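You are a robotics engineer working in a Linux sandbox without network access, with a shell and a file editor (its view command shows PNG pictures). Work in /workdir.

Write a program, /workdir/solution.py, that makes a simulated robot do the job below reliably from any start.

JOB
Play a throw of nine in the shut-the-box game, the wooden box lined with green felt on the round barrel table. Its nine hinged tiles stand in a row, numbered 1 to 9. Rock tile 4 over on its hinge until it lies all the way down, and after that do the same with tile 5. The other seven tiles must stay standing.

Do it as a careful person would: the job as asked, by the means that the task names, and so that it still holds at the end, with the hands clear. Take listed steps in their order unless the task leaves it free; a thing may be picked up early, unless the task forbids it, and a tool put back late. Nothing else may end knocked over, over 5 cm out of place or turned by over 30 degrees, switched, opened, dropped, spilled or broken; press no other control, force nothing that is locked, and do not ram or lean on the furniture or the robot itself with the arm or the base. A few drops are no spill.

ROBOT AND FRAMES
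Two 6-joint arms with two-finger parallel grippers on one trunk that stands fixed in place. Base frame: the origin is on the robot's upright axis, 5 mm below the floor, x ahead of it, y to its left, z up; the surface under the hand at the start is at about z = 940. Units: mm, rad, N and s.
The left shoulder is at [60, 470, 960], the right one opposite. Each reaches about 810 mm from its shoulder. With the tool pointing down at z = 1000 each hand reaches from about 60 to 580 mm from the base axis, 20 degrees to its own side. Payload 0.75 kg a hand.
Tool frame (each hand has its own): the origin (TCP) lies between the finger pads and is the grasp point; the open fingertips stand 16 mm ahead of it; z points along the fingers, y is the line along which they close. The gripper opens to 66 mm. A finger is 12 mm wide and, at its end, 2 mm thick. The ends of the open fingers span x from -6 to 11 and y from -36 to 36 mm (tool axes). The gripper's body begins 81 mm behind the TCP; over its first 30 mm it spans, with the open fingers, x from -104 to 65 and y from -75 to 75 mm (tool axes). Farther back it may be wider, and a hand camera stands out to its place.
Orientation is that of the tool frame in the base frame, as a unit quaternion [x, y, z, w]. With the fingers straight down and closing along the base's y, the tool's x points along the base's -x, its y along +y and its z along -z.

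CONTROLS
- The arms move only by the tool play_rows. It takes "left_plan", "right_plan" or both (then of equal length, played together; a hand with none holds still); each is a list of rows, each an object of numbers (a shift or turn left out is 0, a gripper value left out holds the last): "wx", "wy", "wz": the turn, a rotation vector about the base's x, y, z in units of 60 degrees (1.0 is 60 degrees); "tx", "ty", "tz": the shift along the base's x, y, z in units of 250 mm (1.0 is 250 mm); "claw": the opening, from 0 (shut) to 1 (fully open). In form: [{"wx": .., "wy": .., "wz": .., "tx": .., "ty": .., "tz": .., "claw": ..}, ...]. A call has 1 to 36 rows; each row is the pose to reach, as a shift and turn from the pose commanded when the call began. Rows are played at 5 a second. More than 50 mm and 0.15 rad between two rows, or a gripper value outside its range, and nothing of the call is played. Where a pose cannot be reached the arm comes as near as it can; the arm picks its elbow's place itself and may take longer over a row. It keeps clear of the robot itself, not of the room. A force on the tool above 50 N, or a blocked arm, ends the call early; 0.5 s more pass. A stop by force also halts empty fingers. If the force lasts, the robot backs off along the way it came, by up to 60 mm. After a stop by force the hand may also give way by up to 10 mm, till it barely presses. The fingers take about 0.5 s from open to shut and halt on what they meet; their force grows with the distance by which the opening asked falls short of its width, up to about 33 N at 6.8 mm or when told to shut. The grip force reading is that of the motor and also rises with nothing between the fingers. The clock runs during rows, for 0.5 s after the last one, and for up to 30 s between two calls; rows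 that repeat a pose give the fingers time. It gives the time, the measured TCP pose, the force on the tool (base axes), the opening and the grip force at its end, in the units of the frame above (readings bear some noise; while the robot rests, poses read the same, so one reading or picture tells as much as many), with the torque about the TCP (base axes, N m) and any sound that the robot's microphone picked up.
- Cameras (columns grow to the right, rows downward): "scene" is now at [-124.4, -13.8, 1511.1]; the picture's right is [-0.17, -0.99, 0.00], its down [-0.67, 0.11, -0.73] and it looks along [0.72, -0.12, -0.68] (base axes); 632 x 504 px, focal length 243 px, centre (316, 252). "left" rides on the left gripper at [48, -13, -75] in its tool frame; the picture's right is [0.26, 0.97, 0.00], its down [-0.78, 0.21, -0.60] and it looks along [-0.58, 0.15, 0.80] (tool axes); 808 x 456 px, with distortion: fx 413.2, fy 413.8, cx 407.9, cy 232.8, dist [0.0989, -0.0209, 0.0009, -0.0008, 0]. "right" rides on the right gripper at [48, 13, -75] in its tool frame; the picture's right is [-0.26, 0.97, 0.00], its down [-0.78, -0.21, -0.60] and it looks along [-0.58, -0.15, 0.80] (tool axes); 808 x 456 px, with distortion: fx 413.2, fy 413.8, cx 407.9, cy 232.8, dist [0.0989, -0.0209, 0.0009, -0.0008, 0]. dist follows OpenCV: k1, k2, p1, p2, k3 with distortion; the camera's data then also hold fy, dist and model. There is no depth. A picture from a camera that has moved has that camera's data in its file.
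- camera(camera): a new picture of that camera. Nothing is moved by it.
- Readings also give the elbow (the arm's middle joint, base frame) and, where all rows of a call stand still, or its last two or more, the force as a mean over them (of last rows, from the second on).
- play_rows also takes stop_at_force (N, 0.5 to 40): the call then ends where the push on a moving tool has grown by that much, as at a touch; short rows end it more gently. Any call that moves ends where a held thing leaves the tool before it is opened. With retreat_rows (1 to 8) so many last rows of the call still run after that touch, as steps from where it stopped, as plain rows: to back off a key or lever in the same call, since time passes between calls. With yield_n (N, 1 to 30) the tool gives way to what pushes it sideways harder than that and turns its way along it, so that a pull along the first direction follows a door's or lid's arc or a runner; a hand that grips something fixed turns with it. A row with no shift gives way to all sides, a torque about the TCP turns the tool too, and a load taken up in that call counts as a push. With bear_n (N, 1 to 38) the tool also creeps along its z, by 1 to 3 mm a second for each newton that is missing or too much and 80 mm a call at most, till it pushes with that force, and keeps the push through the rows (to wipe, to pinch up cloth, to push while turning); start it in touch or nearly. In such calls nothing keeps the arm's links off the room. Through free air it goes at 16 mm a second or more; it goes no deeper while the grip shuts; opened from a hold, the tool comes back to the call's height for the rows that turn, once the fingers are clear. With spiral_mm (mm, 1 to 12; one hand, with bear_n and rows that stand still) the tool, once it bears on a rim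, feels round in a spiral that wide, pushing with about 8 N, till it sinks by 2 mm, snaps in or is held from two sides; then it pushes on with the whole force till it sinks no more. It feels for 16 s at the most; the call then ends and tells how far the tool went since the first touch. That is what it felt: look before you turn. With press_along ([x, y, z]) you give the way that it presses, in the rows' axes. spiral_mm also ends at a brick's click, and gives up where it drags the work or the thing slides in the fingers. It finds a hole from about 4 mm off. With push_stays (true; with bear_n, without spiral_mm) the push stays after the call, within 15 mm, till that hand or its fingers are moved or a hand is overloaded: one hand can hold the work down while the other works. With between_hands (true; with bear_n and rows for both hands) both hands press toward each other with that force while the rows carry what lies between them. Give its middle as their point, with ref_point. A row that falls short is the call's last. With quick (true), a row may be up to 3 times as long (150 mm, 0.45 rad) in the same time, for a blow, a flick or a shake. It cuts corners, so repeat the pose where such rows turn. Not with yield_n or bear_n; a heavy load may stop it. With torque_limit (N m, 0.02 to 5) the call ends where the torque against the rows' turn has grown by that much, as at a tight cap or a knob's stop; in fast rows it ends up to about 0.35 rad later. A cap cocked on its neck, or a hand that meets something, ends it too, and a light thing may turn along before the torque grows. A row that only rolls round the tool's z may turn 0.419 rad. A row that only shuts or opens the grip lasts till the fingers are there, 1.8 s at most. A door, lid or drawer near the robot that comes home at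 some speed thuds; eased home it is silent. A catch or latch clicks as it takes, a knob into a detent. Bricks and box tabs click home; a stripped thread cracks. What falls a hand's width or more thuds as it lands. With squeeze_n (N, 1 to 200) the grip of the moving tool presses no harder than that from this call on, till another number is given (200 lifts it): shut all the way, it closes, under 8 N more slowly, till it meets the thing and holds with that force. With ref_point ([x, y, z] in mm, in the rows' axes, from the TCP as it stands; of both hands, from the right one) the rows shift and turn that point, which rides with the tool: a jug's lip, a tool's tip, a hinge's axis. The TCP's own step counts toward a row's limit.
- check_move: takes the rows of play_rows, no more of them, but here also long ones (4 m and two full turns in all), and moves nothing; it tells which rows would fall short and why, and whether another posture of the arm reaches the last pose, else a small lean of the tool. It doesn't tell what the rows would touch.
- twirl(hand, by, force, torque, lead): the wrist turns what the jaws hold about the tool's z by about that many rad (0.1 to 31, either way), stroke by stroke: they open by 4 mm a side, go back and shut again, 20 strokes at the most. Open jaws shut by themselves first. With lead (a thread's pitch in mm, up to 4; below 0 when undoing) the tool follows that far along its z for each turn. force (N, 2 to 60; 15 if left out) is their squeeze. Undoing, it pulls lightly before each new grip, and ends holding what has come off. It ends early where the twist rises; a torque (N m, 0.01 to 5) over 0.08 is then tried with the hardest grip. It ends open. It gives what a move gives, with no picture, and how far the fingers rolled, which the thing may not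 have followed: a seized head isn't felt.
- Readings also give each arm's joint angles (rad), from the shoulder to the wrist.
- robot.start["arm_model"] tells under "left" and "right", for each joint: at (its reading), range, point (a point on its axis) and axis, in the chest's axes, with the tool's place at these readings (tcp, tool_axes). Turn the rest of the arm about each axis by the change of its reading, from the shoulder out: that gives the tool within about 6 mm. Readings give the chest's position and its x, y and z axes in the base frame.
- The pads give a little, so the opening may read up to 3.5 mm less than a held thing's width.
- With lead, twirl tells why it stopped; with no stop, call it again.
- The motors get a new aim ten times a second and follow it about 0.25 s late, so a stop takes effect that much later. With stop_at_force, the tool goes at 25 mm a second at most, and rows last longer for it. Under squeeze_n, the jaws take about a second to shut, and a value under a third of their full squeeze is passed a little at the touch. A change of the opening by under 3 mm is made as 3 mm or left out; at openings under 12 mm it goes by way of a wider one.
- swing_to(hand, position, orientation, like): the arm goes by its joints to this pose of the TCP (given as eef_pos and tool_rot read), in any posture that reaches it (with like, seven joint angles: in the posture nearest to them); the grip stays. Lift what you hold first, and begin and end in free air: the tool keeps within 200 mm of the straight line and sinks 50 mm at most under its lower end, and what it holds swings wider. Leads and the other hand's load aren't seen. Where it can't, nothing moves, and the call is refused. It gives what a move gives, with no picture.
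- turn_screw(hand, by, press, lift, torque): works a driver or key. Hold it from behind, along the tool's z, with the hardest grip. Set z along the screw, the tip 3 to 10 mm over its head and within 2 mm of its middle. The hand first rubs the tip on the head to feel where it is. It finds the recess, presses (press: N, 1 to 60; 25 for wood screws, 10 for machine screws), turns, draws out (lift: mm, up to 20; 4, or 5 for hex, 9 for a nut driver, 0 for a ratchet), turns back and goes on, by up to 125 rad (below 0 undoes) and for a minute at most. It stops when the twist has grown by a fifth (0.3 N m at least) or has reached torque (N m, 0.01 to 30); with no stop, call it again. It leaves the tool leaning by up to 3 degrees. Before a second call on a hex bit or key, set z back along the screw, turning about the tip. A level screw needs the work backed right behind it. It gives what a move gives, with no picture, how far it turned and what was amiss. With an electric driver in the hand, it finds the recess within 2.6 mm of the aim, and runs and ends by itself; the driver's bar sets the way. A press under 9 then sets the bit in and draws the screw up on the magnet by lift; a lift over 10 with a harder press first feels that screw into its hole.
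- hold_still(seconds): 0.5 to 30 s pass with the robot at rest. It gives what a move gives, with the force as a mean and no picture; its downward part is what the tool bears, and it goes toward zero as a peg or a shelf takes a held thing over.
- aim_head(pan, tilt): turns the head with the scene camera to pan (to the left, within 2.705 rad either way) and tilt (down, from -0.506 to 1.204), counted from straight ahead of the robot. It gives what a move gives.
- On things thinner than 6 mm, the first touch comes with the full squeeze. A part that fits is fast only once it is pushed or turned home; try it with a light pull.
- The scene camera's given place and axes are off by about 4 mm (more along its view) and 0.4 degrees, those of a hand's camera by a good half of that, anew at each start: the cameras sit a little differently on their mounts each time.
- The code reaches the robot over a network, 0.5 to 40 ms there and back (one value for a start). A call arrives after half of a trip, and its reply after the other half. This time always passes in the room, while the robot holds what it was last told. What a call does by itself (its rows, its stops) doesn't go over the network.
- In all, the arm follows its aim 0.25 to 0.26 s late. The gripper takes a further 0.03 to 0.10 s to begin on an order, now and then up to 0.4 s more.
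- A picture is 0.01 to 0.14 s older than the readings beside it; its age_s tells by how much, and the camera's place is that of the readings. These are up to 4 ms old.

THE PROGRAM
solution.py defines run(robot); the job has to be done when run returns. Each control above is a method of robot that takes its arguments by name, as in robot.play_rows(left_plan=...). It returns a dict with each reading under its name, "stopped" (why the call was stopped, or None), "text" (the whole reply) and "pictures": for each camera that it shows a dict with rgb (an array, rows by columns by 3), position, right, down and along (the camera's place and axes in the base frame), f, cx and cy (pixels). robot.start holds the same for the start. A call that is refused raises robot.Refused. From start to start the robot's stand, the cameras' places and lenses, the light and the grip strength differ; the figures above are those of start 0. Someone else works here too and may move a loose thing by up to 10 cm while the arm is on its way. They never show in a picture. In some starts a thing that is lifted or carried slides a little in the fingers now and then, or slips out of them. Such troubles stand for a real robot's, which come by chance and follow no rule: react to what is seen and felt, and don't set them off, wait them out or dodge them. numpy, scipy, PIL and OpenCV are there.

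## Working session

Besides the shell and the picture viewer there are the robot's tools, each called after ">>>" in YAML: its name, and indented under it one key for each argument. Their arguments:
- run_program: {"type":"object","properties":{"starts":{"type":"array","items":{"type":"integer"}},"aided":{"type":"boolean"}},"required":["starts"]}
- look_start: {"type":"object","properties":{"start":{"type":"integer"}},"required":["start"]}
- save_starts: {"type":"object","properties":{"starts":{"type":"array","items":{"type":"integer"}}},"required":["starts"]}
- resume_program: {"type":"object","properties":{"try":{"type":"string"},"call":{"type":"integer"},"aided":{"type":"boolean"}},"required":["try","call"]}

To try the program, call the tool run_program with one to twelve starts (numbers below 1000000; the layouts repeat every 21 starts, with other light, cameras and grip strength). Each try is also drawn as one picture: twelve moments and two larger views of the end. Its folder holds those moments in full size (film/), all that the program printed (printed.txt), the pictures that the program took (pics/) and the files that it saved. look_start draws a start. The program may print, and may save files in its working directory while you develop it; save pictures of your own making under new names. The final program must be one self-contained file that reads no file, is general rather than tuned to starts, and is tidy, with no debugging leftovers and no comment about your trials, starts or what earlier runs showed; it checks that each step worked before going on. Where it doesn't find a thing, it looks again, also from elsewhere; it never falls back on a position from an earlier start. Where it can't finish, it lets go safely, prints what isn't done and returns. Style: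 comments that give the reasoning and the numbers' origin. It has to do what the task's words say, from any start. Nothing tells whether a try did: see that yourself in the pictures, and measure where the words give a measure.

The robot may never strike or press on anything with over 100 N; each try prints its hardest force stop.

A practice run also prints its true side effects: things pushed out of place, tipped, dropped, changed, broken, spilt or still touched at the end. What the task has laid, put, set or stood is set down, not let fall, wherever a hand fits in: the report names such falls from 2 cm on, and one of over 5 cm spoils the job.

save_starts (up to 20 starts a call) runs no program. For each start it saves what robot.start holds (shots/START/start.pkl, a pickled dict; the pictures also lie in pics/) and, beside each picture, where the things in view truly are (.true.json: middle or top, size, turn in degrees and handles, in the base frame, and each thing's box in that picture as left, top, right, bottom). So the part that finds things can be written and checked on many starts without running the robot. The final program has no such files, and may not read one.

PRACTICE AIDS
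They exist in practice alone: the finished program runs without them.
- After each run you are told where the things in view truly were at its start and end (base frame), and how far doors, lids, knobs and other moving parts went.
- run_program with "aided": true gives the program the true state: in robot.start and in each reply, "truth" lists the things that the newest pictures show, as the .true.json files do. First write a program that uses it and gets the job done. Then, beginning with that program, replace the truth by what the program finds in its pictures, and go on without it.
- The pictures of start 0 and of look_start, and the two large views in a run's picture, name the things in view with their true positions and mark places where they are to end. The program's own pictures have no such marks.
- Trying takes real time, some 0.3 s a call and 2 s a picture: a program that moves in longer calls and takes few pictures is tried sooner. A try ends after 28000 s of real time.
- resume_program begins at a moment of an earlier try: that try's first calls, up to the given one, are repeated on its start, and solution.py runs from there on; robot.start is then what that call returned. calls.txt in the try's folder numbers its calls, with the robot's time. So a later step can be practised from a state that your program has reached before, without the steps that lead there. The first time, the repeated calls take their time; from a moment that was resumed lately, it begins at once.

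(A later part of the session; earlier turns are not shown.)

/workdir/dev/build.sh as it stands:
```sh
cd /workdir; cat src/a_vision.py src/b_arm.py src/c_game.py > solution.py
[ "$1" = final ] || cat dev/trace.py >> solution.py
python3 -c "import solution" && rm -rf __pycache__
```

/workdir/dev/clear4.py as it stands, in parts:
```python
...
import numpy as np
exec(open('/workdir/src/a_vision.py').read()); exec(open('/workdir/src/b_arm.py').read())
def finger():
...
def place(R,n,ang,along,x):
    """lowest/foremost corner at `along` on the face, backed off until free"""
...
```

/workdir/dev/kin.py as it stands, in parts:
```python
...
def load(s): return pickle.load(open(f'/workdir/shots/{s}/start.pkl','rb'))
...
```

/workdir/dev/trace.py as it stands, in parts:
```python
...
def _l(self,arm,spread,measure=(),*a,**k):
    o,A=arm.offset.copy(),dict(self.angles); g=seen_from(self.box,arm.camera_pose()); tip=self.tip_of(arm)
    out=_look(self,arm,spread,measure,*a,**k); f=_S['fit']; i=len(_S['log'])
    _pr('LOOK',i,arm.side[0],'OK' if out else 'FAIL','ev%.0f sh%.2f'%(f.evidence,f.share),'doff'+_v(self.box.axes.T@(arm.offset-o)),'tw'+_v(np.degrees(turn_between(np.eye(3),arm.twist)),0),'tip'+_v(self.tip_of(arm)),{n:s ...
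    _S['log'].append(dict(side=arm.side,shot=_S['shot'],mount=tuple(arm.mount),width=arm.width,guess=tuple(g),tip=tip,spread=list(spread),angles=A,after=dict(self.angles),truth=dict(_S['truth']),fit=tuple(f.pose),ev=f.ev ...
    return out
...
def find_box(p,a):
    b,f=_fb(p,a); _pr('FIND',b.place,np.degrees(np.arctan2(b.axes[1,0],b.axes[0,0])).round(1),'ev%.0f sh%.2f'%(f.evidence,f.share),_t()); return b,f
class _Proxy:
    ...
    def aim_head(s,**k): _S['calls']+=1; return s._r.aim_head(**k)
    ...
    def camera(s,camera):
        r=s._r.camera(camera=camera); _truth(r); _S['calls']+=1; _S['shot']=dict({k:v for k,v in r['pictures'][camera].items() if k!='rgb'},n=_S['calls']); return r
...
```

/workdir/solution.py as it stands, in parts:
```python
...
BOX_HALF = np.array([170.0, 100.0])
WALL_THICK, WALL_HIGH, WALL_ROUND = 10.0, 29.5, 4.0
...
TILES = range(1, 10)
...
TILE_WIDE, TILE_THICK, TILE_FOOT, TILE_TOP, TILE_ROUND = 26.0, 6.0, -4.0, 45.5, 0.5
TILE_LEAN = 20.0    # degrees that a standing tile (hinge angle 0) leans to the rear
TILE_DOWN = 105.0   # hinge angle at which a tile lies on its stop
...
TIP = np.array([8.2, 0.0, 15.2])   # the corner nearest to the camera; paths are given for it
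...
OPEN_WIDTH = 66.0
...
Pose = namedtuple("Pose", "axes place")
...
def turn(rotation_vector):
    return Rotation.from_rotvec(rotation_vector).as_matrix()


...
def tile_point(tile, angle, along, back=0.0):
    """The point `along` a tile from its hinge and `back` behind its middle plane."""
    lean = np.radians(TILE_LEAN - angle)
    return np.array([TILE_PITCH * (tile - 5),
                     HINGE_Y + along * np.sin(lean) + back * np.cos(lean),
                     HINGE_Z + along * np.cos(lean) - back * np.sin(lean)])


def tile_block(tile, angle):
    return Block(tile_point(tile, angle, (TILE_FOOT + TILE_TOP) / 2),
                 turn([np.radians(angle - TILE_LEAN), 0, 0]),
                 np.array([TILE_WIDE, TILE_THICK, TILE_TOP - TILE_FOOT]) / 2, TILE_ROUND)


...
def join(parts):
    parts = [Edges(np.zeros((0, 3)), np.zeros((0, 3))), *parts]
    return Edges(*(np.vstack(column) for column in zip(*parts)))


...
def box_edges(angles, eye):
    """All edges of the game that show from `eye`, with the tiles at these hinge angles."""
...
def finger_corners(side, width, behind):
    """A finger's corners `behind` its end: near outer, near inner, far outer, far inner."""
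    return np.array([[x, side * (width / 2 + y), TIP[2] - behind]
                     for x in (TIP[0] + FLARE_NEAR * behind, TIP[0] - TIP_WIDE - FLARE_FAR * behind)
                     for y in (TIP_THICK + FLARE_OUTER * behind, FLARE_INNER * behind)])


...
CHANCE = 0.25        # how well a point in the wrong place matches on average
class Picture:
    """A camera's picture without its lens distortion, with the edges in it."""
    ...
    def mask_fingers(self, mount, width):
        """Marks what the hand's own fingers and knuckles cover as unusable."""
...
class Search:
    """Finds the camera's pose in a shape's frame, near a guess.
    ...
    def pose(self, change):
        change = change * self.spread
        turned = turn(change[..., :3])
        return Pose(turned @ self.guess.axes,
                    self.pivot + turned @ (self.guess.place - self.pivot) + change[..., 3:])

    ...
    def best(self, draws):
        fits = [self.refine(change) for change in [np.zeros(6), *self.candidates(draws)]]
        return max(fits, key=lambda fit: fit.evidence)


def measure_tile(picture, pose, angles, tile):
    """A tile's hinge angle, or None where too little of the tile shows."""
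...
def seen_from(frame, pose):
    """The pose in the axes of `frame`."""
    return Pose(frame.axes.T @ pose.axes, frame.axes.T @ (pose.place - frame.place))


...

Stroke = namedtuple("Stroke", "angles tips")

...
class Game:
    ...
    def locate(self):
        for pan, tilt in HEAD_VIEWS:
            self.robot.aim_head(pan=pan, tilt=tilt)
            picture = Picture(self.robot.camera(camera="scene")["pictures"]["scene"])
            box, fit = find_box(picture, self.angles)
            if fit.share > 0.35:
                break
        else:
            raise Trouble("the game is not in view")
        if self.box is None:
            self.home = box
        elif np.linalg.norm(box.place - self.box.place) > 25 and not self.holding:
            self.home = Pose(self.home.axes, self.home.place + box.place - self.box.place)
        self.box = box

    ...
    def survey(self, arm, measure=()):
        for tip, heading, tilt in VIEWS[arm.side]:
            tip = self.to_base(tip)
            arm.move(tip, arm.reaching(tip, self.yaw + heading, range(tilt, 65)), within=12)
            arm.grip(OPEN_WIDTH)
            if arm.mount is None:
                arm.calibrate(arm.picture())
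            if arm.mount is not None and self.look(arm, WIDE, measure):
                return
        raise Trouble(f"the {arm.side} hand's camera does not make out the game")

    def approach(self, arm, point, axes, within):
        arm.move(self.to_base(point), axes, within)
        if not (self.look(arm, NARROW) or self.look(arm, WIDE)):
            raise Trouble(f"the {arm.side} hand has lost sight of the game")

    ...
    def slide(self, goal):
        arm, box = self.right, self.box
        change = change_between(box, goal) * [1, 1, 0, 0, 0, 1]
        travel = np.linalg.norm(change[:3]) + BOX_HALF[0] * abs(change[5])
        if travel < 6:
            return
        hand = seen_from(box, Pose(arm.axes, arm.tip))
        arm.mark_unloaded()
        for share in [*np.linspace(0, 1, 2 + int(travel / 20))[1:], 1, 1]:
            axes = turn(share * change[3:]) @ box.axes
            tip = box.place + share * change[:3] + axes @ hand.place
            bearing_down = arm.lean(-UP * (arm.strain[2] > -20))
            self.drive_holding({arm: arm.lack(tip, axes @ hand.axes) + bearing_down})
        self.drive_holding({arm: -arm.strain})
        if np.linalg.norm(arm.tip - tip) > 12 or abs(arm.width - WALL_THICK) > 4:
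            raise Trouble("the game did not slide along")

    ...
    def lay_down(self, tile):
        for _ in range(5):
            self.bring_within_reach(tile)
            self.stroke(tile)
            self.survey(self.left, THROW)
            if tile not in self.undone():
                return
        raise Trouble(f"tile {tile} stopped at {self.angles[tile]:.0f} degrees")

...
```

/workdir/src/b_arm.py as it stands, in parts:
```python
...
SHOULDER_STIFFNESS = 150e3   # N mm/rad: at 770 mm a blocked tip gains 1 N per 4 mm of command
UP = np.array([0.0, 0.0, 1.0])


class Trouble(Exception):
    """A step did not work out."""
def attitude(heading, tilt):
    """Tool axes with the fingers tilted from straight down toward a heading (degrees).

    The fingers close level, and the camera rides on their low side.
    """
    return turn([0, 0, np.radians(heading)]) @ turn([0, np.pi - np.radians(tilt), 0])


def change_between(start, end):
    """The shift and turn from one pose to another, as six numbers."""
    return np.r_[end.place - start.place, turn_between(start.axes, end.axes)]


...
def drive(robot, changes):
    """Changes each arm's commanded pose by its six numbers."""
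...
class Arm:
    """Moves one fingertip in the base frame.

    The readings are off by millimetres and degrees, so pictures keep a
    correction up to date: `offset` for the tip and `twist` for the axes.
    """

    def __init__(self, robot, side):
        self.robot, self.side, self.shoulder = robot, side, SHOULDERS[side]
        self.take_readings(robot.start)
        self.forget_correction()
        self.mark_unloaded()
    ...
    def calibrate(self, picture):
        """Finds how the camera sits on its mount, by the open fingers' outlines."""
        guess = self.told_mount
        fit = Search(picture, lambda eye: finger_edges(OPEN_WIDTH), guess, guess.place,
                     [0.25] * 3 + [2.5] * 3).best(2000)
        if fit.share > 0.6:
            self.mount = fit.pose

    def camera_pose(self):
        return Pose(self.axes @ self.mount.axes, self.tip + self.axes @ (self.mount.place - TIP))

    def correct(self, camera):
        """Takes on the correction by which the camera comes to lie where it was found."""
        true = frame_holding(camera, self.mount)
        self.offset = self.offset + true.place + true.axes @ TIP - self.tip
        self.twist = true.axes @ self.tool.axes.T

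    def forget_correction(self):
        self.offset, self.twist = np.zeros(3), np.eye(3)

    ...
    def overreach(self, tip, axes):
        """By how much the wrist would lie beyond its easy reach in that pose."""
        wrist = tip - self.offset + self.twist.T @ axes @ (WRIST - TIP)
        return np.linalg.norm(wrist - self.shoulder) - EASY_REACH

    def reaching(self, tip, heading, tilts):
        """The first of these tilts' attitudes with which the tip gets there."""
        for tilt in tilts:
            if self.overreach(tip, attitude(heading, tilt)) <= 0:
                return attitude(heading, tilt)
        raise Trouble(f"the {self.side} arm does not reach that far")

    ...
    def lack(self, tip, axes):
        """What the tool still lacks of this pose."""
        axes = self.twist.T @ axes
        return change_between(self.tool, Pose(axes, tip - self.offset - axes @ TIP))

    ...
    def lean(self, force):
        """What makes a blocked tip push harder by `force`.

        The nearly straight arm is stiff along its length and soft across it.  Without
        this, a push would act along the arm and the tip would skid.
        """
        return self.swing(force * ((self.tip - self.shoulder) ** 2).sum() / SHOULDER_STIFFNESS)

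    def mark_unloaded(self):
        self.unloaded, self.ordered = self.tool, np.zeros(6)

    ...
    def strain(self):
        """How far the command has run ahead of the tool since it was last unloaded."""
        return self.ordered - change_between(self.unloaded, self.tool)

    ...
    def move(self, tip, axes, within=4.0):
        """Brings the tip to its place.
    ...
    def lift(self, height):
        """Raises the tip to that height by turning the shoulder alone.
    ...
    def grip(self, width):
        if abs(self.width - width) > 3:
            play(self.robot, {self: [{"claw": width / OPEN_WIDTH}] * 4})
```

```bash
cd /workdir; cat > src/c_game.py <<'EOF'


# ---------------------------------------------------------------------------
# The job
# ---------------------------------------------------------------------------
THROW = (4, 5)
ANGLE_DOUBT = 8.0   # degrees; a tile's measured angle is off by up to half of this

# Tips (base frame) that leave the head a free view and are well above the table.
PARKED = {"left": np.array([270.0, 400.0, 1140.0]), "right": np.array([270.0, -400.0, 1140.0])}
HEAD_VIEWS = [(-0.1, 0.68), (0.3, 0.8), (-0.5, 0.8)]   # pan and tilt: ahead, left, right
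# Tip (box frame), heading and tilt from which a hand's camera sees the whole row.
VIEWS = {"right": [([-145, -15, 115], 36, 30), ([-120, -55, 135], 45, 32)],
         "left": [([-115, 115, 115], -45, 24), ([-135, 140, 105], -42, 33)]}
# How far a hand may be off (degrees, mm) after a long move, and after a short one.
WIDE, NARROW = [3] * 3 + [12] * 3, [1.2] * 3 + [4] * 3
CLEAR_HEIGHT = 90.0   # box frame; the standing tiles are 66 mm high

# The right hand pinches the front wall, if it can in line with tiles 4 and 5.
PINCH_XS, PINCH_Y = [-17.0, -55.0, -95.0, -135.0], WALL_THICK / 2 - BOX_HALF[1]
PINCH_OPENING = 36.0   # 13 mm of play on each side of the wall; more would come near the dice
# Forces (N).  A hinge takes up to about 16 at the tile's top, but the free box slides at 2.
HOLD_DOWN, SEATING_FORCE, FORCE_LIMIT, FORCE_STEP = 20.0, 18.0, 30.0, 2.0

# The left hand points along its own arm.  Its finger then slants over the lower neighbour:
# with these tilts (degrees) and this shift (mm) it clears a standing tile 3 by 6 mm.
STROKE_HEADING = -55.0
STROKE_TILT = {4: 30.0, 5: 35.0}
STROKE_SHIFT = {4: 3.0, 5: 0.0}
STROKE_RADIUS = 38.0   # from the hinge: a long lever, with 7 mm to spare below the tile's top

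Path = namedtuple("Path", "angles tips")


def stroke_path(tile):
    """Where the shut fingers' tip goes (box frame) as it rocks the tile, and the tile's angles."""
    end = np.vstack([finger_corners(side, 0, 0) - TIP for side in (-1, 1)])
    end = end @ attitude(STROKE_HEADING, STROKE_TILT[tile]).T
    angles, tips = np.arange(0, TILE_DOWN + 10, 2), []
    for angle in angles:
        proud = ((end.mean(0) - end) @ tile_block(tile, angle).axes[:, 1]).max()
        tips.append(tile_point(tile, angle, STROKE_RADIUS, TILE_THICK / 2 + proud) - end.mean(0))
    lead_in = [tips[0] + [0, gap, 0] for gap in range(18, 0, -2)]
    tips = np.array(lead_in + tips) + [STROKE_SHIFT[tile], 0, 0]
    # The arc's crest is cut off: a tip that is on its way up rides over the tile's top.
    tips[:, 2] = np.minimum.accumulate(np.where(np.arange(len(tips)) > tips[:, 2].argmax(),
                                                tips[:, 2], tips[0, 2] + 2))
    return Path(np.r_[np.zeros(len(lead_in)), angles], tips)


def push_direction(angle):
    """Square to the tile (box frame), 10 degrees ahead of its turn, and never upward."""
    return turn([np.radians(np.clip(angle + 10 - TILE_LEAN, 0, 90)), 0, 0]) @ [0, -1, 0]


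def beyond(error, play):
    """The part of an error that exceeds the play allowed."""
    return error * (1 - play / max(np.linalg.norm(error), play))


class Game:
    def __init__(self, robot):
        self.robot = robot
        self.left, self.right = Arm(robot, "left"), Arm(robot, "right")
        self.angles = dict.fromkeys(TILES, 0.0)   # a tile being moved is left out
        self.seated = set()                       # tiles whose stop the finger has felt
        self.box = None                           # its pose now
        self.home = None                          # its pose when it was first taken hold of
        self.pinch_xs = list(PINCH_XS)
        self.holding = False

    def to_base(self, point):
        return self.box.place + self.box.axes @ np.asarray(point, float)

    def tip_of(self, arm):
        return self.box.axes.T @ (arm.tip - self.box.place)

    def undone(self):
        return [tile for tile in THROW if tile not in self.seated
                or self.angles.get(tile, 0) < TILE_DOWN - ANGLE_DOUBT]

    def out_of_place(self):
        if self.home is None:
            return False
        change = change_between(self.box, self.home)
        return np.linalg.norm(change[:2]) > 20 or abs(change[5]) > np.radians(12)

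    # ----- seeing -----

    def locate(self):
        """Finds the box with the head's camera, to about 5 mm."""
        for pan, tilt in HEAD_VIEWS:
            self.robot.aim_head(pan=pan, tilt=tilt)
            picture = Picture(self.robot.camera(camera="scene")["pictures"]["scene"])
            box, fit = find_box(picture, self.angles)
            if fit.share > CHANCE + 0.1:
                self.box = box
                return
        raise Trouble("the game is not in view")

    def look(self, arm, spread, measure=()):
        """Finds where a hand truly is against the box, and those tiles' angles."""
        picture = arm.picture()
        picture.mask_fingers(arm.mount, arm.width)
        search = Search(picture, lambda eye: box_edges(self.angles, eye),
                        seen_from(self.box, arm.camera_pose()), self.tip_of(arm), spread)
        fit = search.best(20000 if spread is WIDE else 4000)
        if fit.share < CHANCE + 0.2 or fit.evidence < 30:
            return False
        arm.correct(Pose(self.box.axes @ fit.pose.axes, self.to_base(fit.pose.place)))
        found = {tile: measure_tile(picture, fit.pose, self.angles, tile) for tile in measure}
        self.angles.update({tile: angle for tile, angle in found.items() if angle is not None})
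        return None not in found.values()

    def survey(self, arm, measure=()):
        """Looks at the whole row, so that no tile is taken for its neighbour."""
        for point, heading, least_tilt in VIEWS[arm.side]:
            tip = self.to_base(point)
            attitudes = [self.box.axes @ attitude(heading, tilt) for tilt in range(least_tilt, 65)]
            arm.move(tip, arm.reaching(tip, attitudes), within=12)
            arm.grip(OPEN_WIDTH)
            if arm.mount is None:
                arm.calibrate(arm.picture())
            if arm.mount is not None and self.look(arm, WIDE, measure):
                return
        raise Trouble(f"the {arm.side} hand's camera does not make out the game")

    def approach(self, arm, point, axes, within):
        """Goes to a point near the box and checks that the box is still where it was."""
        arm.move(self.to_base(point), axes, within)
        if not (self.look(arm, NARROW) or self.look(arm, WIDE)):
            raise Trouble(f"the {arm.side} hand has lost sight of the game")

    # ----- the right hand: holding and sliding the box -----

    def choose_pinch(self):
        """The best place on the wall and steepest attitude that reach the box, also at home."""
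        for x in self.pinch_xs:
            for tilt in range(25, 51):   # beyond 50 degrees the camera comes near the wall
                if all(self.right.overreach(box.place + box.axes @ [x, PINCH_Y, 40],
                                            box.axes @ attitude(0, tilt)) <= 0
                       for box in (self.box, self.home or self.box)):
                    return x, self.box.axes @ attitude(0, tilt)
        raise Trouble("the game is out of reach")

    def hold(self):
        """Pinches the front wall, 15 mm deep."""
        arm, (x, axes) = self.right, self.choose_pinch()
        self.approach(arm, [x - 40, PINCH_Y, 85], axes, within=8)
        self.approach(arm, [x - 15, PINCH_Y, 50], axes, within=4)
        arm.grip(PINCH_OPENING)
        try:
            arm.move(self.to_base([x, PINCH_Y, WALL_HIGH - 15]), axes, within=2.5)
            self.holding = True
            arm.grip(0)
            self.check_pinch()
        except Trouble:
            self.pinch_xs.sort(key=lambda other: other == x)   # a die may lie there: try it last
            raise
        self.locate()
        self.home = self.home or self.box

    def check_pinch(self):
        if abs(self.right.width - WALL_THICK) > 4:
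            raise Trouble("the right hand does not have the front wall")

    def drive_holding(self, changes):
        """Drives the arms; the box goes where the right hand goes."""
        start = self.right.tip
        try:
            drive(self.robot, changes)
        finally:
            self.box = Pose(self.box.axes, self.box.place + (self.right.tip - start) * LEVEL)

    def slide(self, goal):
        """Slides the held box over the table to that pose, 20 mm at a time."""
        arm, start = self.right, self.box
        shift, rotation = change_between(start, goal).reshape(2, 3) * [LEVEL, UP]
        travel = np.linalg.norm(shift) + BOX_HALF[0] * np.linalg.norm(rotation)
        if travel < 6:
            return
        hand = seen_from(start, Pose(arm.axes, arm.tip))
        arm.mark_unloaded()
        for share in [*np.linspace(0, 1, 2 + int(travel / 20))[1:], 1, 1]:
            axes = turn(share * rotation) @ start.axes
            tip = start.place + share * shift + axes @ hand.place
            # A command that lies 20 mm low makes sure that the box is never lifted.
            weight = arm.lean(-UP * (arm.strain[2] > -20))
            self.drive_holding({arm: arm.lack(tip, axes @ hand.axes) + weight})
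        self.drive_holding({arm: -arm.strain})
        self.check_pinch()
        if np.linalg.norm(arm.tip - tip) > 12:
            raise Trouble("the game did not slide along")

    def bring_within_reach(self, tile):
        """Slides the box toward the left shoulder, as far as that tile's stroke needs."""
        arm, axes = self.left, self.box.axes @ attitude(STROKE_HEADING, STROKE_TILT[tile])
        tips = [self.to_base(tip) for tip in stroke_path(tile).tips]
        toward, shift = (arm.shoulder - tips[-1]) * LEVEL, np.zeros(3)
        while max(arm.overreach(tip + shift, axes) for tip in tips) > 0:
            shift += 2 * toward / np.linalg.norm(toward)
        self.slide(Pose(self.box.axes, self.box.place + shift))

    def stay(self, held):
        """What keeps the right hand near its pose.  Within 4 mm the table's friction does."""
        tip = self.right.tip
        return self.right.lack(tip + beyond((held.place - tip) * LEVEL, 4), held.axes)

    # ----- the left hand: rocking a tile -----

    def push_along(self, path, axes):
        """Follows the path in short steps, pushing harder only while the tip is held up.

        Tells whether it felt the tile's stop.  Both arms are wound up like springs by
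        then, so after any slip it gives up rather than steer back under load.
        """
        arm, holder = self.left, self.right
        held = Pose(holder.axes, holder.tip)
        for _ in range(4):   # pressed down, the box neither jumps nor swivels about the pinch
            self.drive_holding({holder: self.stay(held) + holder.lean(-UP * HOLD_DOWN / 4)})
        force, push, stalls, unseen = 0.0, np.zeros(3), 0, 1
        for _ in range(70):
            unseen = 0 if unseen and self.look(arm, NARROW) else unseen + 1   # every other step
            tip = self.tip_of(arm)
            index = np.linalg.norm(path.tips - tip, axis=1)[:-1].argmin()
            ahead = path.tips[index + 1] - path.tips[index]
            ahead /= np.linalg.norm(ahead)
            aside = path.tips[index] - tip
            aside -= ahead * (aside @ ahead)
            lying = path.angles[index] > TILE_DOWN - ANGLE_DOUBT
            if force >= FORCE_LIMIT or lying and stalls > 2 and force >= SEATING_FORCE:
                return lying
            if (unseen > 5 or np.linalg.norm(aside) > 8
                    or np.linalg.norm((holder.tip - held.place) * LEVEL) > 14):
                break
            force += FORCE_STEP if stalls else 0
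            more = self.box.axes @ push_direction(path.angles[index]) * force - push
            push += more
            goal = self.to_base(tip + beyond(aside, 2) + ahead * (2 if stalls else 4))
            # The right hand leans against half of the push; friction bears the rest.
            self.drive_holding({arm: arm.lack(goal, axes) + arm.lean(more),
                                holder: self.stay(held) - holder.lean(more * LEVEL / 2)})
            stalls = 0 if (self.tip_of(arm) - tip) @ ahead > 1.2 else stalls + 1
        return False

    def stroke(self, tile):
        """Comes down behind the tile, pushes it over and lifts the hand clear again."""
        arm, path = self.left, stroke_path(tile)
        axes = self.box.axes @ attitude(STROKE_HEADING, STROKE_TILT[tile])
        self.approach(arm, path.tips[0] + [-40, 55, 40], axes, within=10)
        arm.grip(0)
        self.approach(arm, path.tips[0] + [-14, 22, 10], axes, within=5)
        self.approach(arm, path.tips[0], axes, within=3)
        self.angles.pop(tile, None)
        for each in (self.left, self.right):
            each.mark_unloaded()
        if self.push_along(path, axes):
            self.seated.add(tile)
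        self.drive_holding({each: -each.strain for each in (self.left, self.right)})
        arm.lift(self.box.place[2] + CLEAR_HEIGHT)

    def lay_down(self, tile):
        for _ in range(4):
            self.check_pinch()
            self.bring_within_reach(tile)
            self.stroke(tile)
            self.survey(self.left, [tile])
            if tile not in self.undone():
                return
        raise Trouble(f"tile {tile} stopped at {self.angles[tile]:.0f} degrees")

    # ----- the whole -----

    def park(self, arm):
        if arm is self.right and self.holding:
            arm.grip(PINCH_OPENING)
            self.holding = False
        if self.box is not None:
            arm.lift(self.box.place[2] + CLEAR_HEIGHT)
        if np.linalg.norm(arm.tip - PARKED[arm.side]) > 50:
            arm.move(PARKED[arm.side], attitude(0, 0), within=40)
        arm.forget_correction()

    def advance(self, playing):
        """Looks afresh and does what is left.  Tells whether that look found nothing left."""
        self.park(self.left)
        self.park(self.right)
        self.locate()
        self.survey(self.right, TILES)
        tiles = self.undone() if playing else []
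        if not tiles and not self.out_of_place():
            return True
        self.hold()
        if tiles:
            self.bring_within_reach(tiles[0])
            self.locate()
            self.survey(self.left)
            for tile in tiles:
                self.lay_down(tile)
            self.park(self.left)
            self.locate()
        self.slide(self.home)
        return False

    def shortcomings(self):
        found = [f"tile {tile} does not lie all the way down" for tile in self.undone()]
        found += [f"tile {tile} does not stand" for tile, angle in self.angles.items()
                  if tile not in THROW and angle > ANGLE_DOUBT]
        if self.out_of_place():
            found.append("the game is not back in its place")
        return found


def run(robot):
    game = Game(robot)
    # Up to four goes at the tiles; two more only put the box back and check.
    for playing in [True] * 4 + [False] * 2:
        try:
            if game.advance(playing):
                break
        except (Trouble, robot.Refused) as trouble:
            print(f"Starting over: {trouble}")
    shortcomings = game.shortcomings()
    for arm in (game.left, game.right):
        try:
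            game.park(arm)
        except (Trouble, robot.Refused) as trouble:
            shortcomings.append(f"the {arm.side} hand is not clear ({trouble})")
    print("Not done: " + "; ".join(shortcomings) if shortcomings
          else "Done: tiles 4 and 5 lie down and the others stand.")
EOF
python3 - <<'EOF'
s=open('/workdir/src/b_arm.py').read()
s=s.replace("UP = np.array([0.0, 0.0, 1.0])\n","UP, LEVEL = np.array([0.0, 0.0, 1.0]), np.array([1.0, 1.0, 0.0])\n")
s=s.replace('''    def reaching(self, tip, heading, tilts):
        """The first of these tilts' attitudes with which the tip gets there."""
        for tilt in tilts:
            if self.overreach(tip, attitude(heading, tilt)) <= 0:
                return attitude(heading, tilt)
''','''    def reaching(self, tip, attitudes):
        """The first of these attitudes in which the tip gets there."""
        for axes in attitudes:
            if self.overreach(tip, axes) <= 0:
                return axes
''')
open('/workdir/src/b_arm.py','w').write(s)
t=open('/workdir/dev/trace.py').read()
t=t.replace("{n:self.angles[n] for n in measure if abs(self.angles[n])>2}","{n:self.angles.get(n) for n in measure if abs(self.angles.get(n,9))>2}")
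open('/workdir/dev/trace.py','w').write(t)
EOF
sh dev/build.sh; rm -f trace.txt; python3 -c "
import solution as s, numpy as np
p=s.stroke_path(4)
for a,t in list(zip(*p))[::3]: print(a,t)
"; rm -rf trace.txt __pycache__; cat dev/clear4.py | head -50
```

```text
0.0 [-33.4 102.4  54.4]
0.0 [-33.4  96.4  54.4]
0.0 [-33.4  90.4  54.4]
0.0 [-33.4  84.4  54.4]
6.0 [-33.4  80.8  54.4]
12.0 [-33.4  76.9  54.4]
18.0 [-33.4  72.8  54.4]
24.0 [-33.4  68.5  54.4]
30.0 [-33.4  64.2  54.4]
36.0 [-33.4  59.8  54.4]
42.0 [-33.4  55.4  54.4]
48.0 [-33.4  51.1  54.4]
54.0 [-33.4  46.9  54.3]
60.0 [-33.4  43.   52. ]
66.0 [-33.4  39.4  49.3]
72.0 [-33.4  36.   46.2]
78.0 [-33.4  33.3  43.1]
84.0 [-33.4  31.2  40.1]
90.0 [-33.4  29.3  36.9]
96.0 [-33.4  27.8  33.5]
102.0 [-33.4  26.5  29.9]
108.0 [-33.4  25.7  26.3]
114.0 [-33.4  25.1  22.7]
import sys; sys.path.insert(0,'/workdir')
import numpy as np
exec(open('/workdir/src/a_vision.py').read()); exec(open('/workdir/src/b_arm.py').read())
def finger():
    P=[]
    for s in np.arange(0,62,1.0):
        xl=0.2*s; xu=-9.7-0.36*s; y=2.6+.44*s
        for a in np.linspace(0,1,13):
            P+=[(xl,-y+2*y*a,-s),(xu,-y+2*y*a,-s),(xu+(xl-xu)*a,y,-s),(xu+(xl-xu)*a,-y,-s)]
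    for a in np.linspace(0,1,6):
        for y in(-2.6,0,2.6): P.append((-9.7*a,y,0))
    return np.array(P)
F=finger()
K=np.array([(x,y,z) for x,z in((14,-59),(19,-62),(23,-67),(23,-75),(20,-83)) for y in np.linspace(-26,26,27)])
C=np.array([(40+dx,y,-90+dz) for dx,dz in((-10,8),(0,4),(17,-6),(17,-30)) for y in np.linspace(-35,10,16)]+[(x,y,-96) for x in(-20,15) for y in np.linspace(-75,75,30)])
def sd(P,n,ang):
    b=tile_block(n,ang); q=np.abs((P-b.centre)@b.axes)-b.half
    return (np.linalg.norm(np.maximum(q,0),axis=1)+np.minimum(q.max(1),0)).min()
def place(R,n,ang,along,x):
    """lowest/foremost corner at `along` on the face, backed off until free"""
    b=tile_block(n,ang); u=b.axes[:,2]; v=b.axes[:,1]
    end=np.array([(0,0,0),(-9.7,0,0)])@R.T
    c=end[np.argmin(end@v)]
    p=tile_point(n,ang,along,3)+[x,0,0]-c*[0,1,1]-end.mean(0)*[1,0,0]
    Q=F@R.T
    while sd(Q+p,n,ang)<-0.05: p=p+0.25*v
    return p
if __name__=='__main__':
  for n,x in((4,3),(5,0)):
    others=[k for k in range(1,10) if k!=n and not(n==5 and k==4)]
    for h in(-30,-45,-60,-75):
        for t in(30,35,40,45):
            R=attitude(h,t); Q=np.vstack([F,K,C])@R.T; out=[]
            for ang,al in((0,38),(20,40),(40,40),(60,40),(75,32),(90,32),(105,32),(75,41),(90,41),(105,41)):
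                p=place(R,n,ang,al,x); out.append(round(min(sd(Q+p,k,0) for k in others)))
            # reach: horizontal distance of tip allowed for a 578 wrist, bearing -47
            w=R@(WRIST-TIP); b=np.array([np.cos(np.radians(-47)),np.sin(np.radians(-47)),0])
            d=max(d for d in range(500,800) if np.linalg.norm(b*d+w+[0,0,10])<=578)
            print(n,h,t,out[:4],out[4:7],out[7:],'reach',d)
```

```bash
cd /workdir; python3 - <<'EOF'
s=open('src/c_game.py').read()
a=s.index("    tips[:, 2] = np.minimum.accumulate"); b=s.index("    return Path(")
s=s[:a]+"    tips[:, 2] = np.minimum(tips[:, 2], tips[0, 2] + 2)\n"+s[b:]
open('src/c_game.py','w').write(s)
EOF
sh dev/build.sh; rm -f trace.txt
cat > dev/sum.py <<'EOF'
# one-screen summary of traced runs
import sys,re,glob,pickle,numpy as np
for pat in sys.argv[1:]:
  for d in sorted(glob.glob('/workdir/runs/'+pat+'*')):
    L=open(d+'/trace.txt').read().splitlines()
    print('#',d.split('/')[-1],'|',open(d+'/printed.txt').read().strip().replace('\n',' / ')[:300])
    seg=None;segs=[]
    for i,l in enumerate(L):
        if l.startswith('=='):
            seg=[l,i+1,[]]; segs.append(seg)
        elif seg: seg[2].append(l)
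    for name,i,ls in segs:
        if 'stroke' not in name: continue
        two=[l for l in ls if '| r' in l]
        if not two: print('   ',name,'@',i,'no push'); continue
        F=[[np.linalg.norm([float(x) for x in m.split()]) for m in re.findall(r'F\[([^\]]*)\]',l)] for l in two]
        T=np.array([[float(x) for x in re.search(r'tip\[([^\]]*)\]',l).group(1).split()] for l in two])
        bx=[m for l in ls for m in re.findall(r'\}\(([^)]*)\)',l)]
        ang=re.findall(r'\{[^{}]*\}\(',two[-1])
        sh=[float(x) for l in ls for x in re.findall(r' sh([0-9.]+)',l)]
        print('   ',name[3:],'@%d'%i,'steps',len(two),'Fmax',np.max(F,0).round(),'x %.0f..%.0f'%(T[:,0].min(),T[:,0].max()),'zmax %.0f'%T[:,2].max(),'end',T[-2].round(),'minsh',min(sh),'fails',sum('FAIL' in l for l in ls),*( [ang[0][:-1],bx[0],'->',bx[-1]] if bx else []))
    S=[e for e in pickle.load(open(d+'/log.pkl','rb')) if e['spread'][0]==3]
    print('    surveys',' '.join('%s%.2f%s'%(e['side'][0],e['share'],{k:e['after'].get(k) for k in e['measure'] if abs(e['after'].get(k,9))>3} or '') for e in S),'| find',*[re.search(r'sh([0-9.]+)',l).group(1) for l in L if l.startswith('FIND')])
EOF
```

```text
(no output)
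```

>>> run_program:
  starts: [16,0,7,5]
  aided: true

```text
start 16: the program ran to its end; ended at 242 s after 199 calls; force stops 0; side effects: none; picture: runs/014_start16/film.png
truly, at the start (base frame, mm): number four tile middle [586.0, -42.0, 982.0], turned to -0.0 degrees (shut 0.0, open 105.0); number five tile middle [620.0, -43.0, 982.0], turned to -0.0 degrees (shut 0.0, open 105.0); number one tile middle [484.0, -40.0, 982.0], turned to -0.0 degrees (shut 0.0, open 105.0); cork coaster middle [436.0, 214.0, 941.0], turned 179.0 degrees; number two tile middle [518.0, -41.0, 982.0], turned to -0.0 degrees (shut 0.0, open 105.0); number three tile middle [552.0, -42.0, 982.0], turned to -0.0 degrees (shut 0.0, open 105.0); die middle [577.0, -159.0, 956.0], turned -156.0 degrees; dice game middle [619.0, -110.0, 955.0], turned -1.0 degrees; number six tile middle [654.0, -44.0, 982.0], turned to -0.0 degrees (shut 0.0, open 105.0); die middle [668.0, -142.0, 956.0], turned -116.0 degrees; number seven tile middle [688.0, -45.0, 982.0], turned to -0.0 degrees (shut 0.0, open 105.0)
truly, at the end (base frame, mm): number four tile middle [582.0, -66.0, 964.0], turned to 105.0 degrees (shut 0.0, open 105.0); number five tile middle [616.0, -66.0, 964.0], turned to 105.0 degrees (shut 0.0, open 105.0); cork coaster middle [436.0, 214.0, 941.0], turned 179.0 degrees; die middle [578.0, -156.0, 956.0], turned -154.0 degrees; number one tile middle [479.0, -39.0, 982.0], turned to -0.0 degrees (shut 0.0, open 105.0)
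truly, parts that move: number four tile turns from 0 (shut) to 105 (open) degrees: -0 at the start, -0 to 105 on the way, 105 at the end; number five tile turns from 0 (shut) to 105 (open) degrees: -0 at the start, -0 to 105 on the way, 105 at the end; number one tile turns from 0 (shut) to 105 (open) degrees: -0 at the start, -0 to -0 on the way, -0 at the end; number two tile turns from 0 (shut) to 105 (open) degrees: -0 at the start, -0 to -0 on the way, -0 at the end; number three tile turns from 0 (shut) to 105 (open) degrees: -0 at the start, -0 to -0 on the way, -0 at the end; number six tile turns from 0 (shut) to 105 (open) degrees: -0 at the start, -0 to -0 on the way, -0 at the end; number seven tile turns from 0 (shut) to 105 (open) degrees: -0 at the start, -0 to -0 on the way, -0 at the end; number eight tile turns from 0 (shut) to 105 (open) degrees: -0 at the start, -0 to -0 on the way, -0 at the end
Done: tiles 4 and 5 lie down and the others stand.

start 0: the program ran to its end; ended at 609 s after 498 calls; force stops 1, the hardest at 50 N; side effects: none; picture: runs/014_start0/film.png
truly, at the start (base frame, mm): number four tile middle [567.0, -62.0, 982.0], turned to -0.0 degrees (shut 0.0, open 105.0); number five tile middle [600.0, -65.0, 982.0], turned to -0.0 degrees (shut 0.0, open 105.0); number one tile middle [465.0, -53.0, 982.0], turned to -0.0 degrees (shut 0.0, open 105.0); number two tile middle [499.0, -56.0, 982.0], turned to -0.0 degrees (shut 0.0, open 105.0); number three tile middle [533.0, -59.0, 982.0], turned to -0.0 degrees (shut 0.0, open 105.0); die middle [550.0, -179.0, 956.0], turned -160.0 degrees; cork coaster middle [434.0, 204.0, 942.0], turned 175.0 degrees; dice game middle [594.0, -132.0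, 955.0], turned -5.0 degrees; number six tile middle [634.0, -69.0, 982.0], turned to -0.0 degrees (shut 0.0, open 105.0); die middle [641.0, -167.0, 956.0], turned -120.0 degrees; number seven tile middle [668.0, -72.0, 982.0], turned to -0.0 degrees (shut 0.0, open 105.0)
truly, at the end (base frame, mm): number four tile middle [566.0, -94.0, 964.0], turned to 105.0 degrees (shut 0.0, open 105.0); number five tile middle [600.0, -97.0, 964.0], turned to 105.0 degrees (shut 0.0, open 105.0); cork coaster middle [434.0, 204.0, 942.0], turned 175.0 degrees; die middle [554.0, -181.0, 956.0], turned -159.0 degrees; number one tile middle [467.0, -57.0, 982.0], turned to -0.0 degrees (shut 0.0, open 105.0); number two tile middle [501.0, -60.0, 982.0], turned to -0.0 degrees (shut 0.0, open 105.0)
truly, parts that move: number four tile turns from 0 (shut) to 105 (open) degrees: -0 at the start, -0 to 105 on the way, 105 at the end; number five tile turns from 0 (shut) to 105 (open) degrees: -0 at the start, -0 to 105 on the way, 105 at the end; number one tile turns from 0 (shut) to 105 (open) degrees: -0 at the start, -0 to -0 on the way, -0 at the end; number two tile turns from 0 (shut) to 105 (open) degrees: -0 at the start, -0 to -0 on the way, -0 at the end; number three tile turns from 0 (shut) to 105 (open) degrees: -0 at the start, -0 to -0 on the way, -0 at the end; number six tile turns from 0 (shut) to 105 (open) degrees: -0 at the start, -0 to -0 on the way, -0 at the end; number seven tile turns from 0 (shut) to 105 (open) degrees: -0 at the start, -0 to -0 on the way, -0 at the end; number eight tile turns from 0 (shut) to 105 (open) degrees: -0 at the start, -0 to -0 on the way, -0 at the end
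Starting over: stopped in row 3 (left hand): the force on the tool passed its limit at 50 N (the readings are from after the stop); the commanded pose is now the measured one
Starting over: tile 5 stopped at 104 degrees
Done: tiles 4 and 5 lie down and the others stand.

start 7: the program ran to its end; ended at 342 s after 272 calls; force stops 1, the hardest at 50 N; side effects: none; picture: runs/014_start7/film.png
truly, at the start (base frame, mm): number four tile middle [593.0, 23.0, 985.0], turned to -0.0 degrees (shut 0.0, open 105.0); number five tile middle [627.0, 25.0, 985.0], turned to -0.0 degrees (shut 0.0, open 105.0); number one tile middle [492.0, 16.0, 985.0], turned to -0.0 degrees (shut 0.0, open 105.0); cork coaster middle [421.0, 265.0, 944.0], turned -176.0 degrees; number two tile middle [526.0, 18.0, 985.0], turned to -0.0 degrees (shut 0.0, open 105.0); number three tile middle [559.0, 21.0, 985.0], turned to -0.0 degrees (shut 0.0, open 105.0); die middle [595.0, -94.0, 959.0], turned -151.0 degrees; dice game middle [632.0, -42.0, 958.0], turned 4.0 degrees; number six tile middle [661.0, 27.0, 985.0], turned to -0.0 degrees (shut 0.0, open 105.0)
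truly, at the end (base frame, mm): number four tile middle [593.0, 1.0, 967.0], turned to 105.0 degrees (shut 0.0, open 105.0); number five tile middle [627.0, 4.0, 967.0], turned to 105.0 degrees (shut 0.0, open 105.0); cork coaster middle [421.0, 265.0, 944.0], turned -176.0 degrees; table menu middle [657.0, 331.0, 1021.0], turned -146.0 degrees
truly, parts that move: number four tile turns from 0 (shut) to 105 (open) degrees: -0 at the start, -0 to 105 on the way, 105 at the end; number five tile turns from 0 (shut) to 105 (open) degrees: -0 at the start, -0 to 105 on the way, 105 at the end; number one tile turns from 0 (shut) to 105 (open) degrees: -0 at the start, -0 to -0 on the way, -0 at the end; number two tile turns from 0 (shut) to 105 (open) degrees: -0 at the start, -0 to -0 on the way, -0 at the end; number three tile turns from 0 (shut) to 105 (open) degrees: -0 at the start, -0 to -0 on the way, -0 at the end; number six tile turns from 0 (shut) to 105 (open) degrees: -0 at the start, -0 to -0 on the way, -0 at the end; number seven tile turns from 0 (shut) to 105 (open) degrees: -0 at the start, -0 to -0 on the way, -0 at the end; number eight tile turns from 0 (shut) to 105 (open) degrees: -0 at the start, -0 to -0 on the way, -0 at the end
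Starting over: stopped in row 2 (left hand): the force on the tool passed its limit at 50 N (the readings are from after the stop); the commanded pose is now the measured one
Done: tiles 4 and 5 lie down and the others stand.

start 5: the program ran to its end; ended at 508 s after 411 calls; force stops 2, the hardest at 50 N; side effects: none; picture: runs/014_start5/film.png
truly, at the start (base frame, mm): number four tile middle [494.0, 15.0, 971.0], turned to -0.0 degrees (shut 0.0, open 105.0); number five tile middle [528.0, 13.0, 971.0], turned to -0.0 degrees (shut 0.0, open 105.0); number one tile middle [392.0, 22.0, 971.0], turned to -0.0 degrees (shut 0.0, open 105.0); number two tile middle [426.0, 20.0, 971.0], turned to -0.0 degrees (shut 0.0, open 105.0); number three tile middle [460.0, 17.0, 971.0], turned to -0.0 degrees (shut 0.0, open 105.0); cork coaster middle [354.0, 277.0, 931.0], turned 176.0 degrees; die middle [480.0, -101.0, 946.0], turned -159.0 degrees; dice game middle [523.0, -54.0, 945.0], turned -4.0 degrees; number six tile middle [561.0, 11.0, 971.0], turned to -0.0 degrees (shut 0.0, open 105.0); die middle [571.0, -87.0, 946.0], turned -119.0 degrees; number seven tile middle [595.0, 9.0, 971.0], turned to -0.0 degrees (shut 0.0, open 105.0); number eight tile middle [629.0, 7.0, 971.0], turned to -0.0 degrees (shut 0.0, open 105.0); table menu middle [597.0, 312.0, 1008.0], turned -154.0 degrees; number nine tile middle [663.0, 4.0, 971.0], turned to -0.0 degrees (shut 0.0, open 105.0)
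truly, at the end (base frame, mm): number four tile middle [492.0, -10.0, 953.0], turned to 105.0 degrees (shut 0.0, open 105.0); number five tile middle [526.0, -12.0, 953.0], turned to 105.0 degrees (shut 0.0, open 105.0); cork coaster middle [354.0, 277.0, 931.0], turned 176.0 degrees; table menu middle [597.0, 312.0, 1008.0], turned -154.0 degrees; die middle [481.0, -97.0, 946.0], turned -158.0 degrees; number one tile middle [392.0, 24.0, 971.0], turned to -0.0 degrees (shut 0.0, open 105.0); number two tile middle [426.0, 22.0, 971.0], turned to -0.0 degrees (shut 0.0, open 105.0); number three tile middle [459.0, 20.0, 971.0], turned to -0.0 degrees (shut 0.0, open 105.0)
truly, parts that move: number four tile turns from 0 (shut) to 105 (open) degrees: -0 at the start, -0 to 105 on the way, 105 at the end; number five tile turns from 0 (shut) to 105 (open) degrees: -0 at the start, -0 to 105 on the way, 105 at the end; number one tile turns from 0 (shut) to 105 (open) degrees: -0 at the start, -0 to -0 on the way, -0 at the end; number two tile turns from 0 (shut) to 105 (open) degrees: -0 at the start, -0 to -0 on the way, -0 at the end; number three tile turns from 0 (shut) to 105 (open) degrees: -0 at the start, -0 to -0 on the way, -0 at the end; number six tile turns from 0 (shut) to 105 (open) degrees: -0 at the start, -0 to -0 on the way, -0 at the end; number seven tile turns from 0 (shut) to 105 (open) degrees: -0 at the start, -0 to -0 on the way, -0 at the end; number eight tile turns from 0 (shut) to 105 (open) degrees: -0 at the start, -0 to -0 on the way, -0 at the end
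Starting over: stopped in row 2 (left hand): the force on the tool passed its limit at 50 N (the readings are from after the stop); the commanded pose is now the measured one
Starting over: stopped in row 2 (left hand): the force on the tool passed its limit at 50 N (the readings are from after the stop); the commanded pose is now the measured one
Done: tiles 4 and 5 lie down and the others stand.
```

```bash
cd /workdir; python3 dev/sum.py 014
```

```text
# 014_start0 | Starting over: stopped in row 3 (left hand): the force on the tool passed its limit at 50 N (the readings are from after the stop); the commanded pose is now the measured one / Starting over: tile 5 stopped at 104 degrees / Done: tiles 4 and 5 lie down and the others stand.
    stroke 4 @37 steps 34 Fmax [40. 35.] x -35..-30 zmax 55 end [-33.  22.  25.] minsh 0.53 fails 0 {4: 105.0} 508 -35 955 y-6 -> 510 -35 955 y-6
    stroke 5 @110 steps 33 Fmax [37. 42.] x -6..3 zmax 56 end [-5. 23. 31.] minsh 0.55 fails 0 {4: 105.0, 5: 105.0} 510 -35 955 y-6 -> 512 -34 955 y-6
    stroke 5 @209 steps 17 Fmax [32. 41.] x -12..1 zmax 56 end [ 1. 37. 52.] minsh 0.6 fails 0 {4: 105.0, 5: 105.0} 514 -30 955 y-5 -> 515 -29 955 y-5
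    stroke 5 @256 steps 17 Fmax [31. 42.] x -10..0 zmax 57 end [-2. 38. 48.] minsh 0.59 fails 0 {4: 105.0, 5: 105.0} 515 -29 955 y-5 -> 517 -28 955 y-5
    stroke 5 @304 steps 17 Fmax [33. 41.] x -9..0 zmax 57 end [-2. 35. 43.] minsh 0.61 fails 0 {4: 105.0, 5: 105.0} 517 -28 955 y-5 -> 519 -26 955 y-5
    stroke 5 @353 steps 21 Fmax [35. 45.] x -7..8 zmax 56 end [-3. 28. 35.] minsh 0.58 fails 0 {4: 105.0, 5: 105.0} 519 -26 955 y-5 -> 522 -25 955 y-5
    stroke 5 @437 steps 34 Fmax [48. 42.] x -4..1 zmax 56 end [-1. 23. 30.] minsh 0.56 fails 0 {4: 105.0, 5: 105.0} 522 -22 955 y-5 -> 524 -21 955 y-5
    surveys r0.77 l0.64 l0.63{4: 103.5} r0.72{4: 103.5, 5: 103.5} l0.62 l0.62{5: 104.0} l0.60{5: 102.0} l0.63{5: 104.0} l0.63{5: 104.5} r0.73{4: 103.5, 5: 104.0} l0.58 l0.64{5: 105.0} r0.72{4: 105.5, 5: 105.5} | find 0.61 0.54 0.53 0.60 0.55 0.56 0.59 0.54 0.51 0.54 0.62
# 014_start16 | Done: tiles 4 and 5 lie down and the others stand.
    stroke 4 @41 steps 34 Fmax [47. 40.] x -36..-29 zmax 58 end [-32.  22.  25.] minsh 0.58 fails 0 {4: 105.0} 533 -21 955 y-2 -> 534 -22 955 y-2
    stroke 5 @118 steps 33 Fmax [43. 43.] x -9..1 zmax 55 end [ 1. 24. 30.] minsh 0.55 fails 0 {4: 105.0, 5: 105.0} 528 -16 955 y-3 -> 532 -20 955 y-4
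    surveys r0.79 l0.69 l0.65{4: 106.0} l0.65{5: 106.0} r0.78{4: 106.0, 5: 106.0} | find 0.62 0.57 0.56 0.56 0.61
# 014_start5 | Starting over: stopped in row 2 (left hand): the force on the tool passed its limit at 50 N (the readings are from after the stop); the commanded pose is now the measured one / Starting over: stopped in row 2 (left hand): the force on the tool passed its limit at 50 N (the readings are from after th
    stroke 4 @31 steps 35 Fmax [42. 37.] x -37..-29 zmax 57 end [-32.  24.  29.] minsh 0.56 fails 0 {4: 105.0} 514 -44 945 y-4 -> 518 -44 945 y-4
    stroke 4 @130 steps 33 Fmax [39. 42.] x -35..-30 zmax 57 end [-30.  24.  28.] minsh 0.57 fails 0 {4: 105.0} 518 -46 945 y-4 -> 521 -46 945 y-4
    stroke 4 @227 steps 31 Fmax [42. 39.] x -35..-30 zmax 56 end [-31.  26.  28.] minsh 0.56 fails 0 {4: 105.0} 518 -41 945 y-5 -> 523 -42 945 y-5
    stroke 5 @299 steps 18 Fmax [33. 40.] x -8..5 zmax 58 end [ 5. 41. 46.] minsh 0.54 fails 0 {4: 105.0, 5: 68.5} 520 -38 945 y-5 -> 525 -37 945 y-5
    stroke 5 @346 steps 35 Fmax [48. 42.] x -4..4 zmax 58 end [ 1. 24. 29.] minsh 0.48 fails 0 {4: 105.0, 5: 105.0} 525 -37 945 y-5 -> 528 -37 945 y-5
    surveys r0.78 l0.63 r0.76{4: 106.0} l0.63 r0.78{4: 106.0} l0.62 l0.61{4: 99.5} l0.59{5: 69.5} l0.58{5: 105.5} r0.71{4: 106.0, 5: 106.0} | find 0.54 0.50 0.49 0.57 0.53 0.53 0.59 0.53 0.53 0.51 0.54
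# 014_start7 | Starting over: stopped in row 2 (left hand): the force on the tool passed its limit at 50 N (the readings are from after the stop); the commanded pose is now the measured one / Done: tiles 4 and 5 lie down and the others stand.
    stroke 4 @34 steps 33 Fmax [48. 43.] x -36..-31 zmax 56 end [-34.  22.  27.] minsh 0.55 fails 0 {4: 105.0} 561 24 958 y4 -> 565 23 958 y4
    stroke 5 @105 steps 32 Fmax [44. 46.] x -6..1 zmax 57 end [-3. 23. 28.] minsh 0.57 fails 0 {4: 105.0, 5: 105.0} 565 23 958 y4 -> 569 21 958 y4
    stroke 5 @198 steps 34 Fmax [40. 49.] x -5..-0 zmax 55 end [-3. 22. 27.] minsh 0.59 fails 0 {4: 105.0, 5: 105.0} 569 23 958 y4 -> 570 23 958 y4
    surveys r0.80 l0.68 l0.66{4: 106.0} r0.80{4: 106.0, 5: 106.0} l0.64 l0.64{5: 106.0} r0.77{4: 106.0, 5: 106.0} | find 0.62 0.56 0.52 0.59 0.54 0.53 0.54 0.63
```

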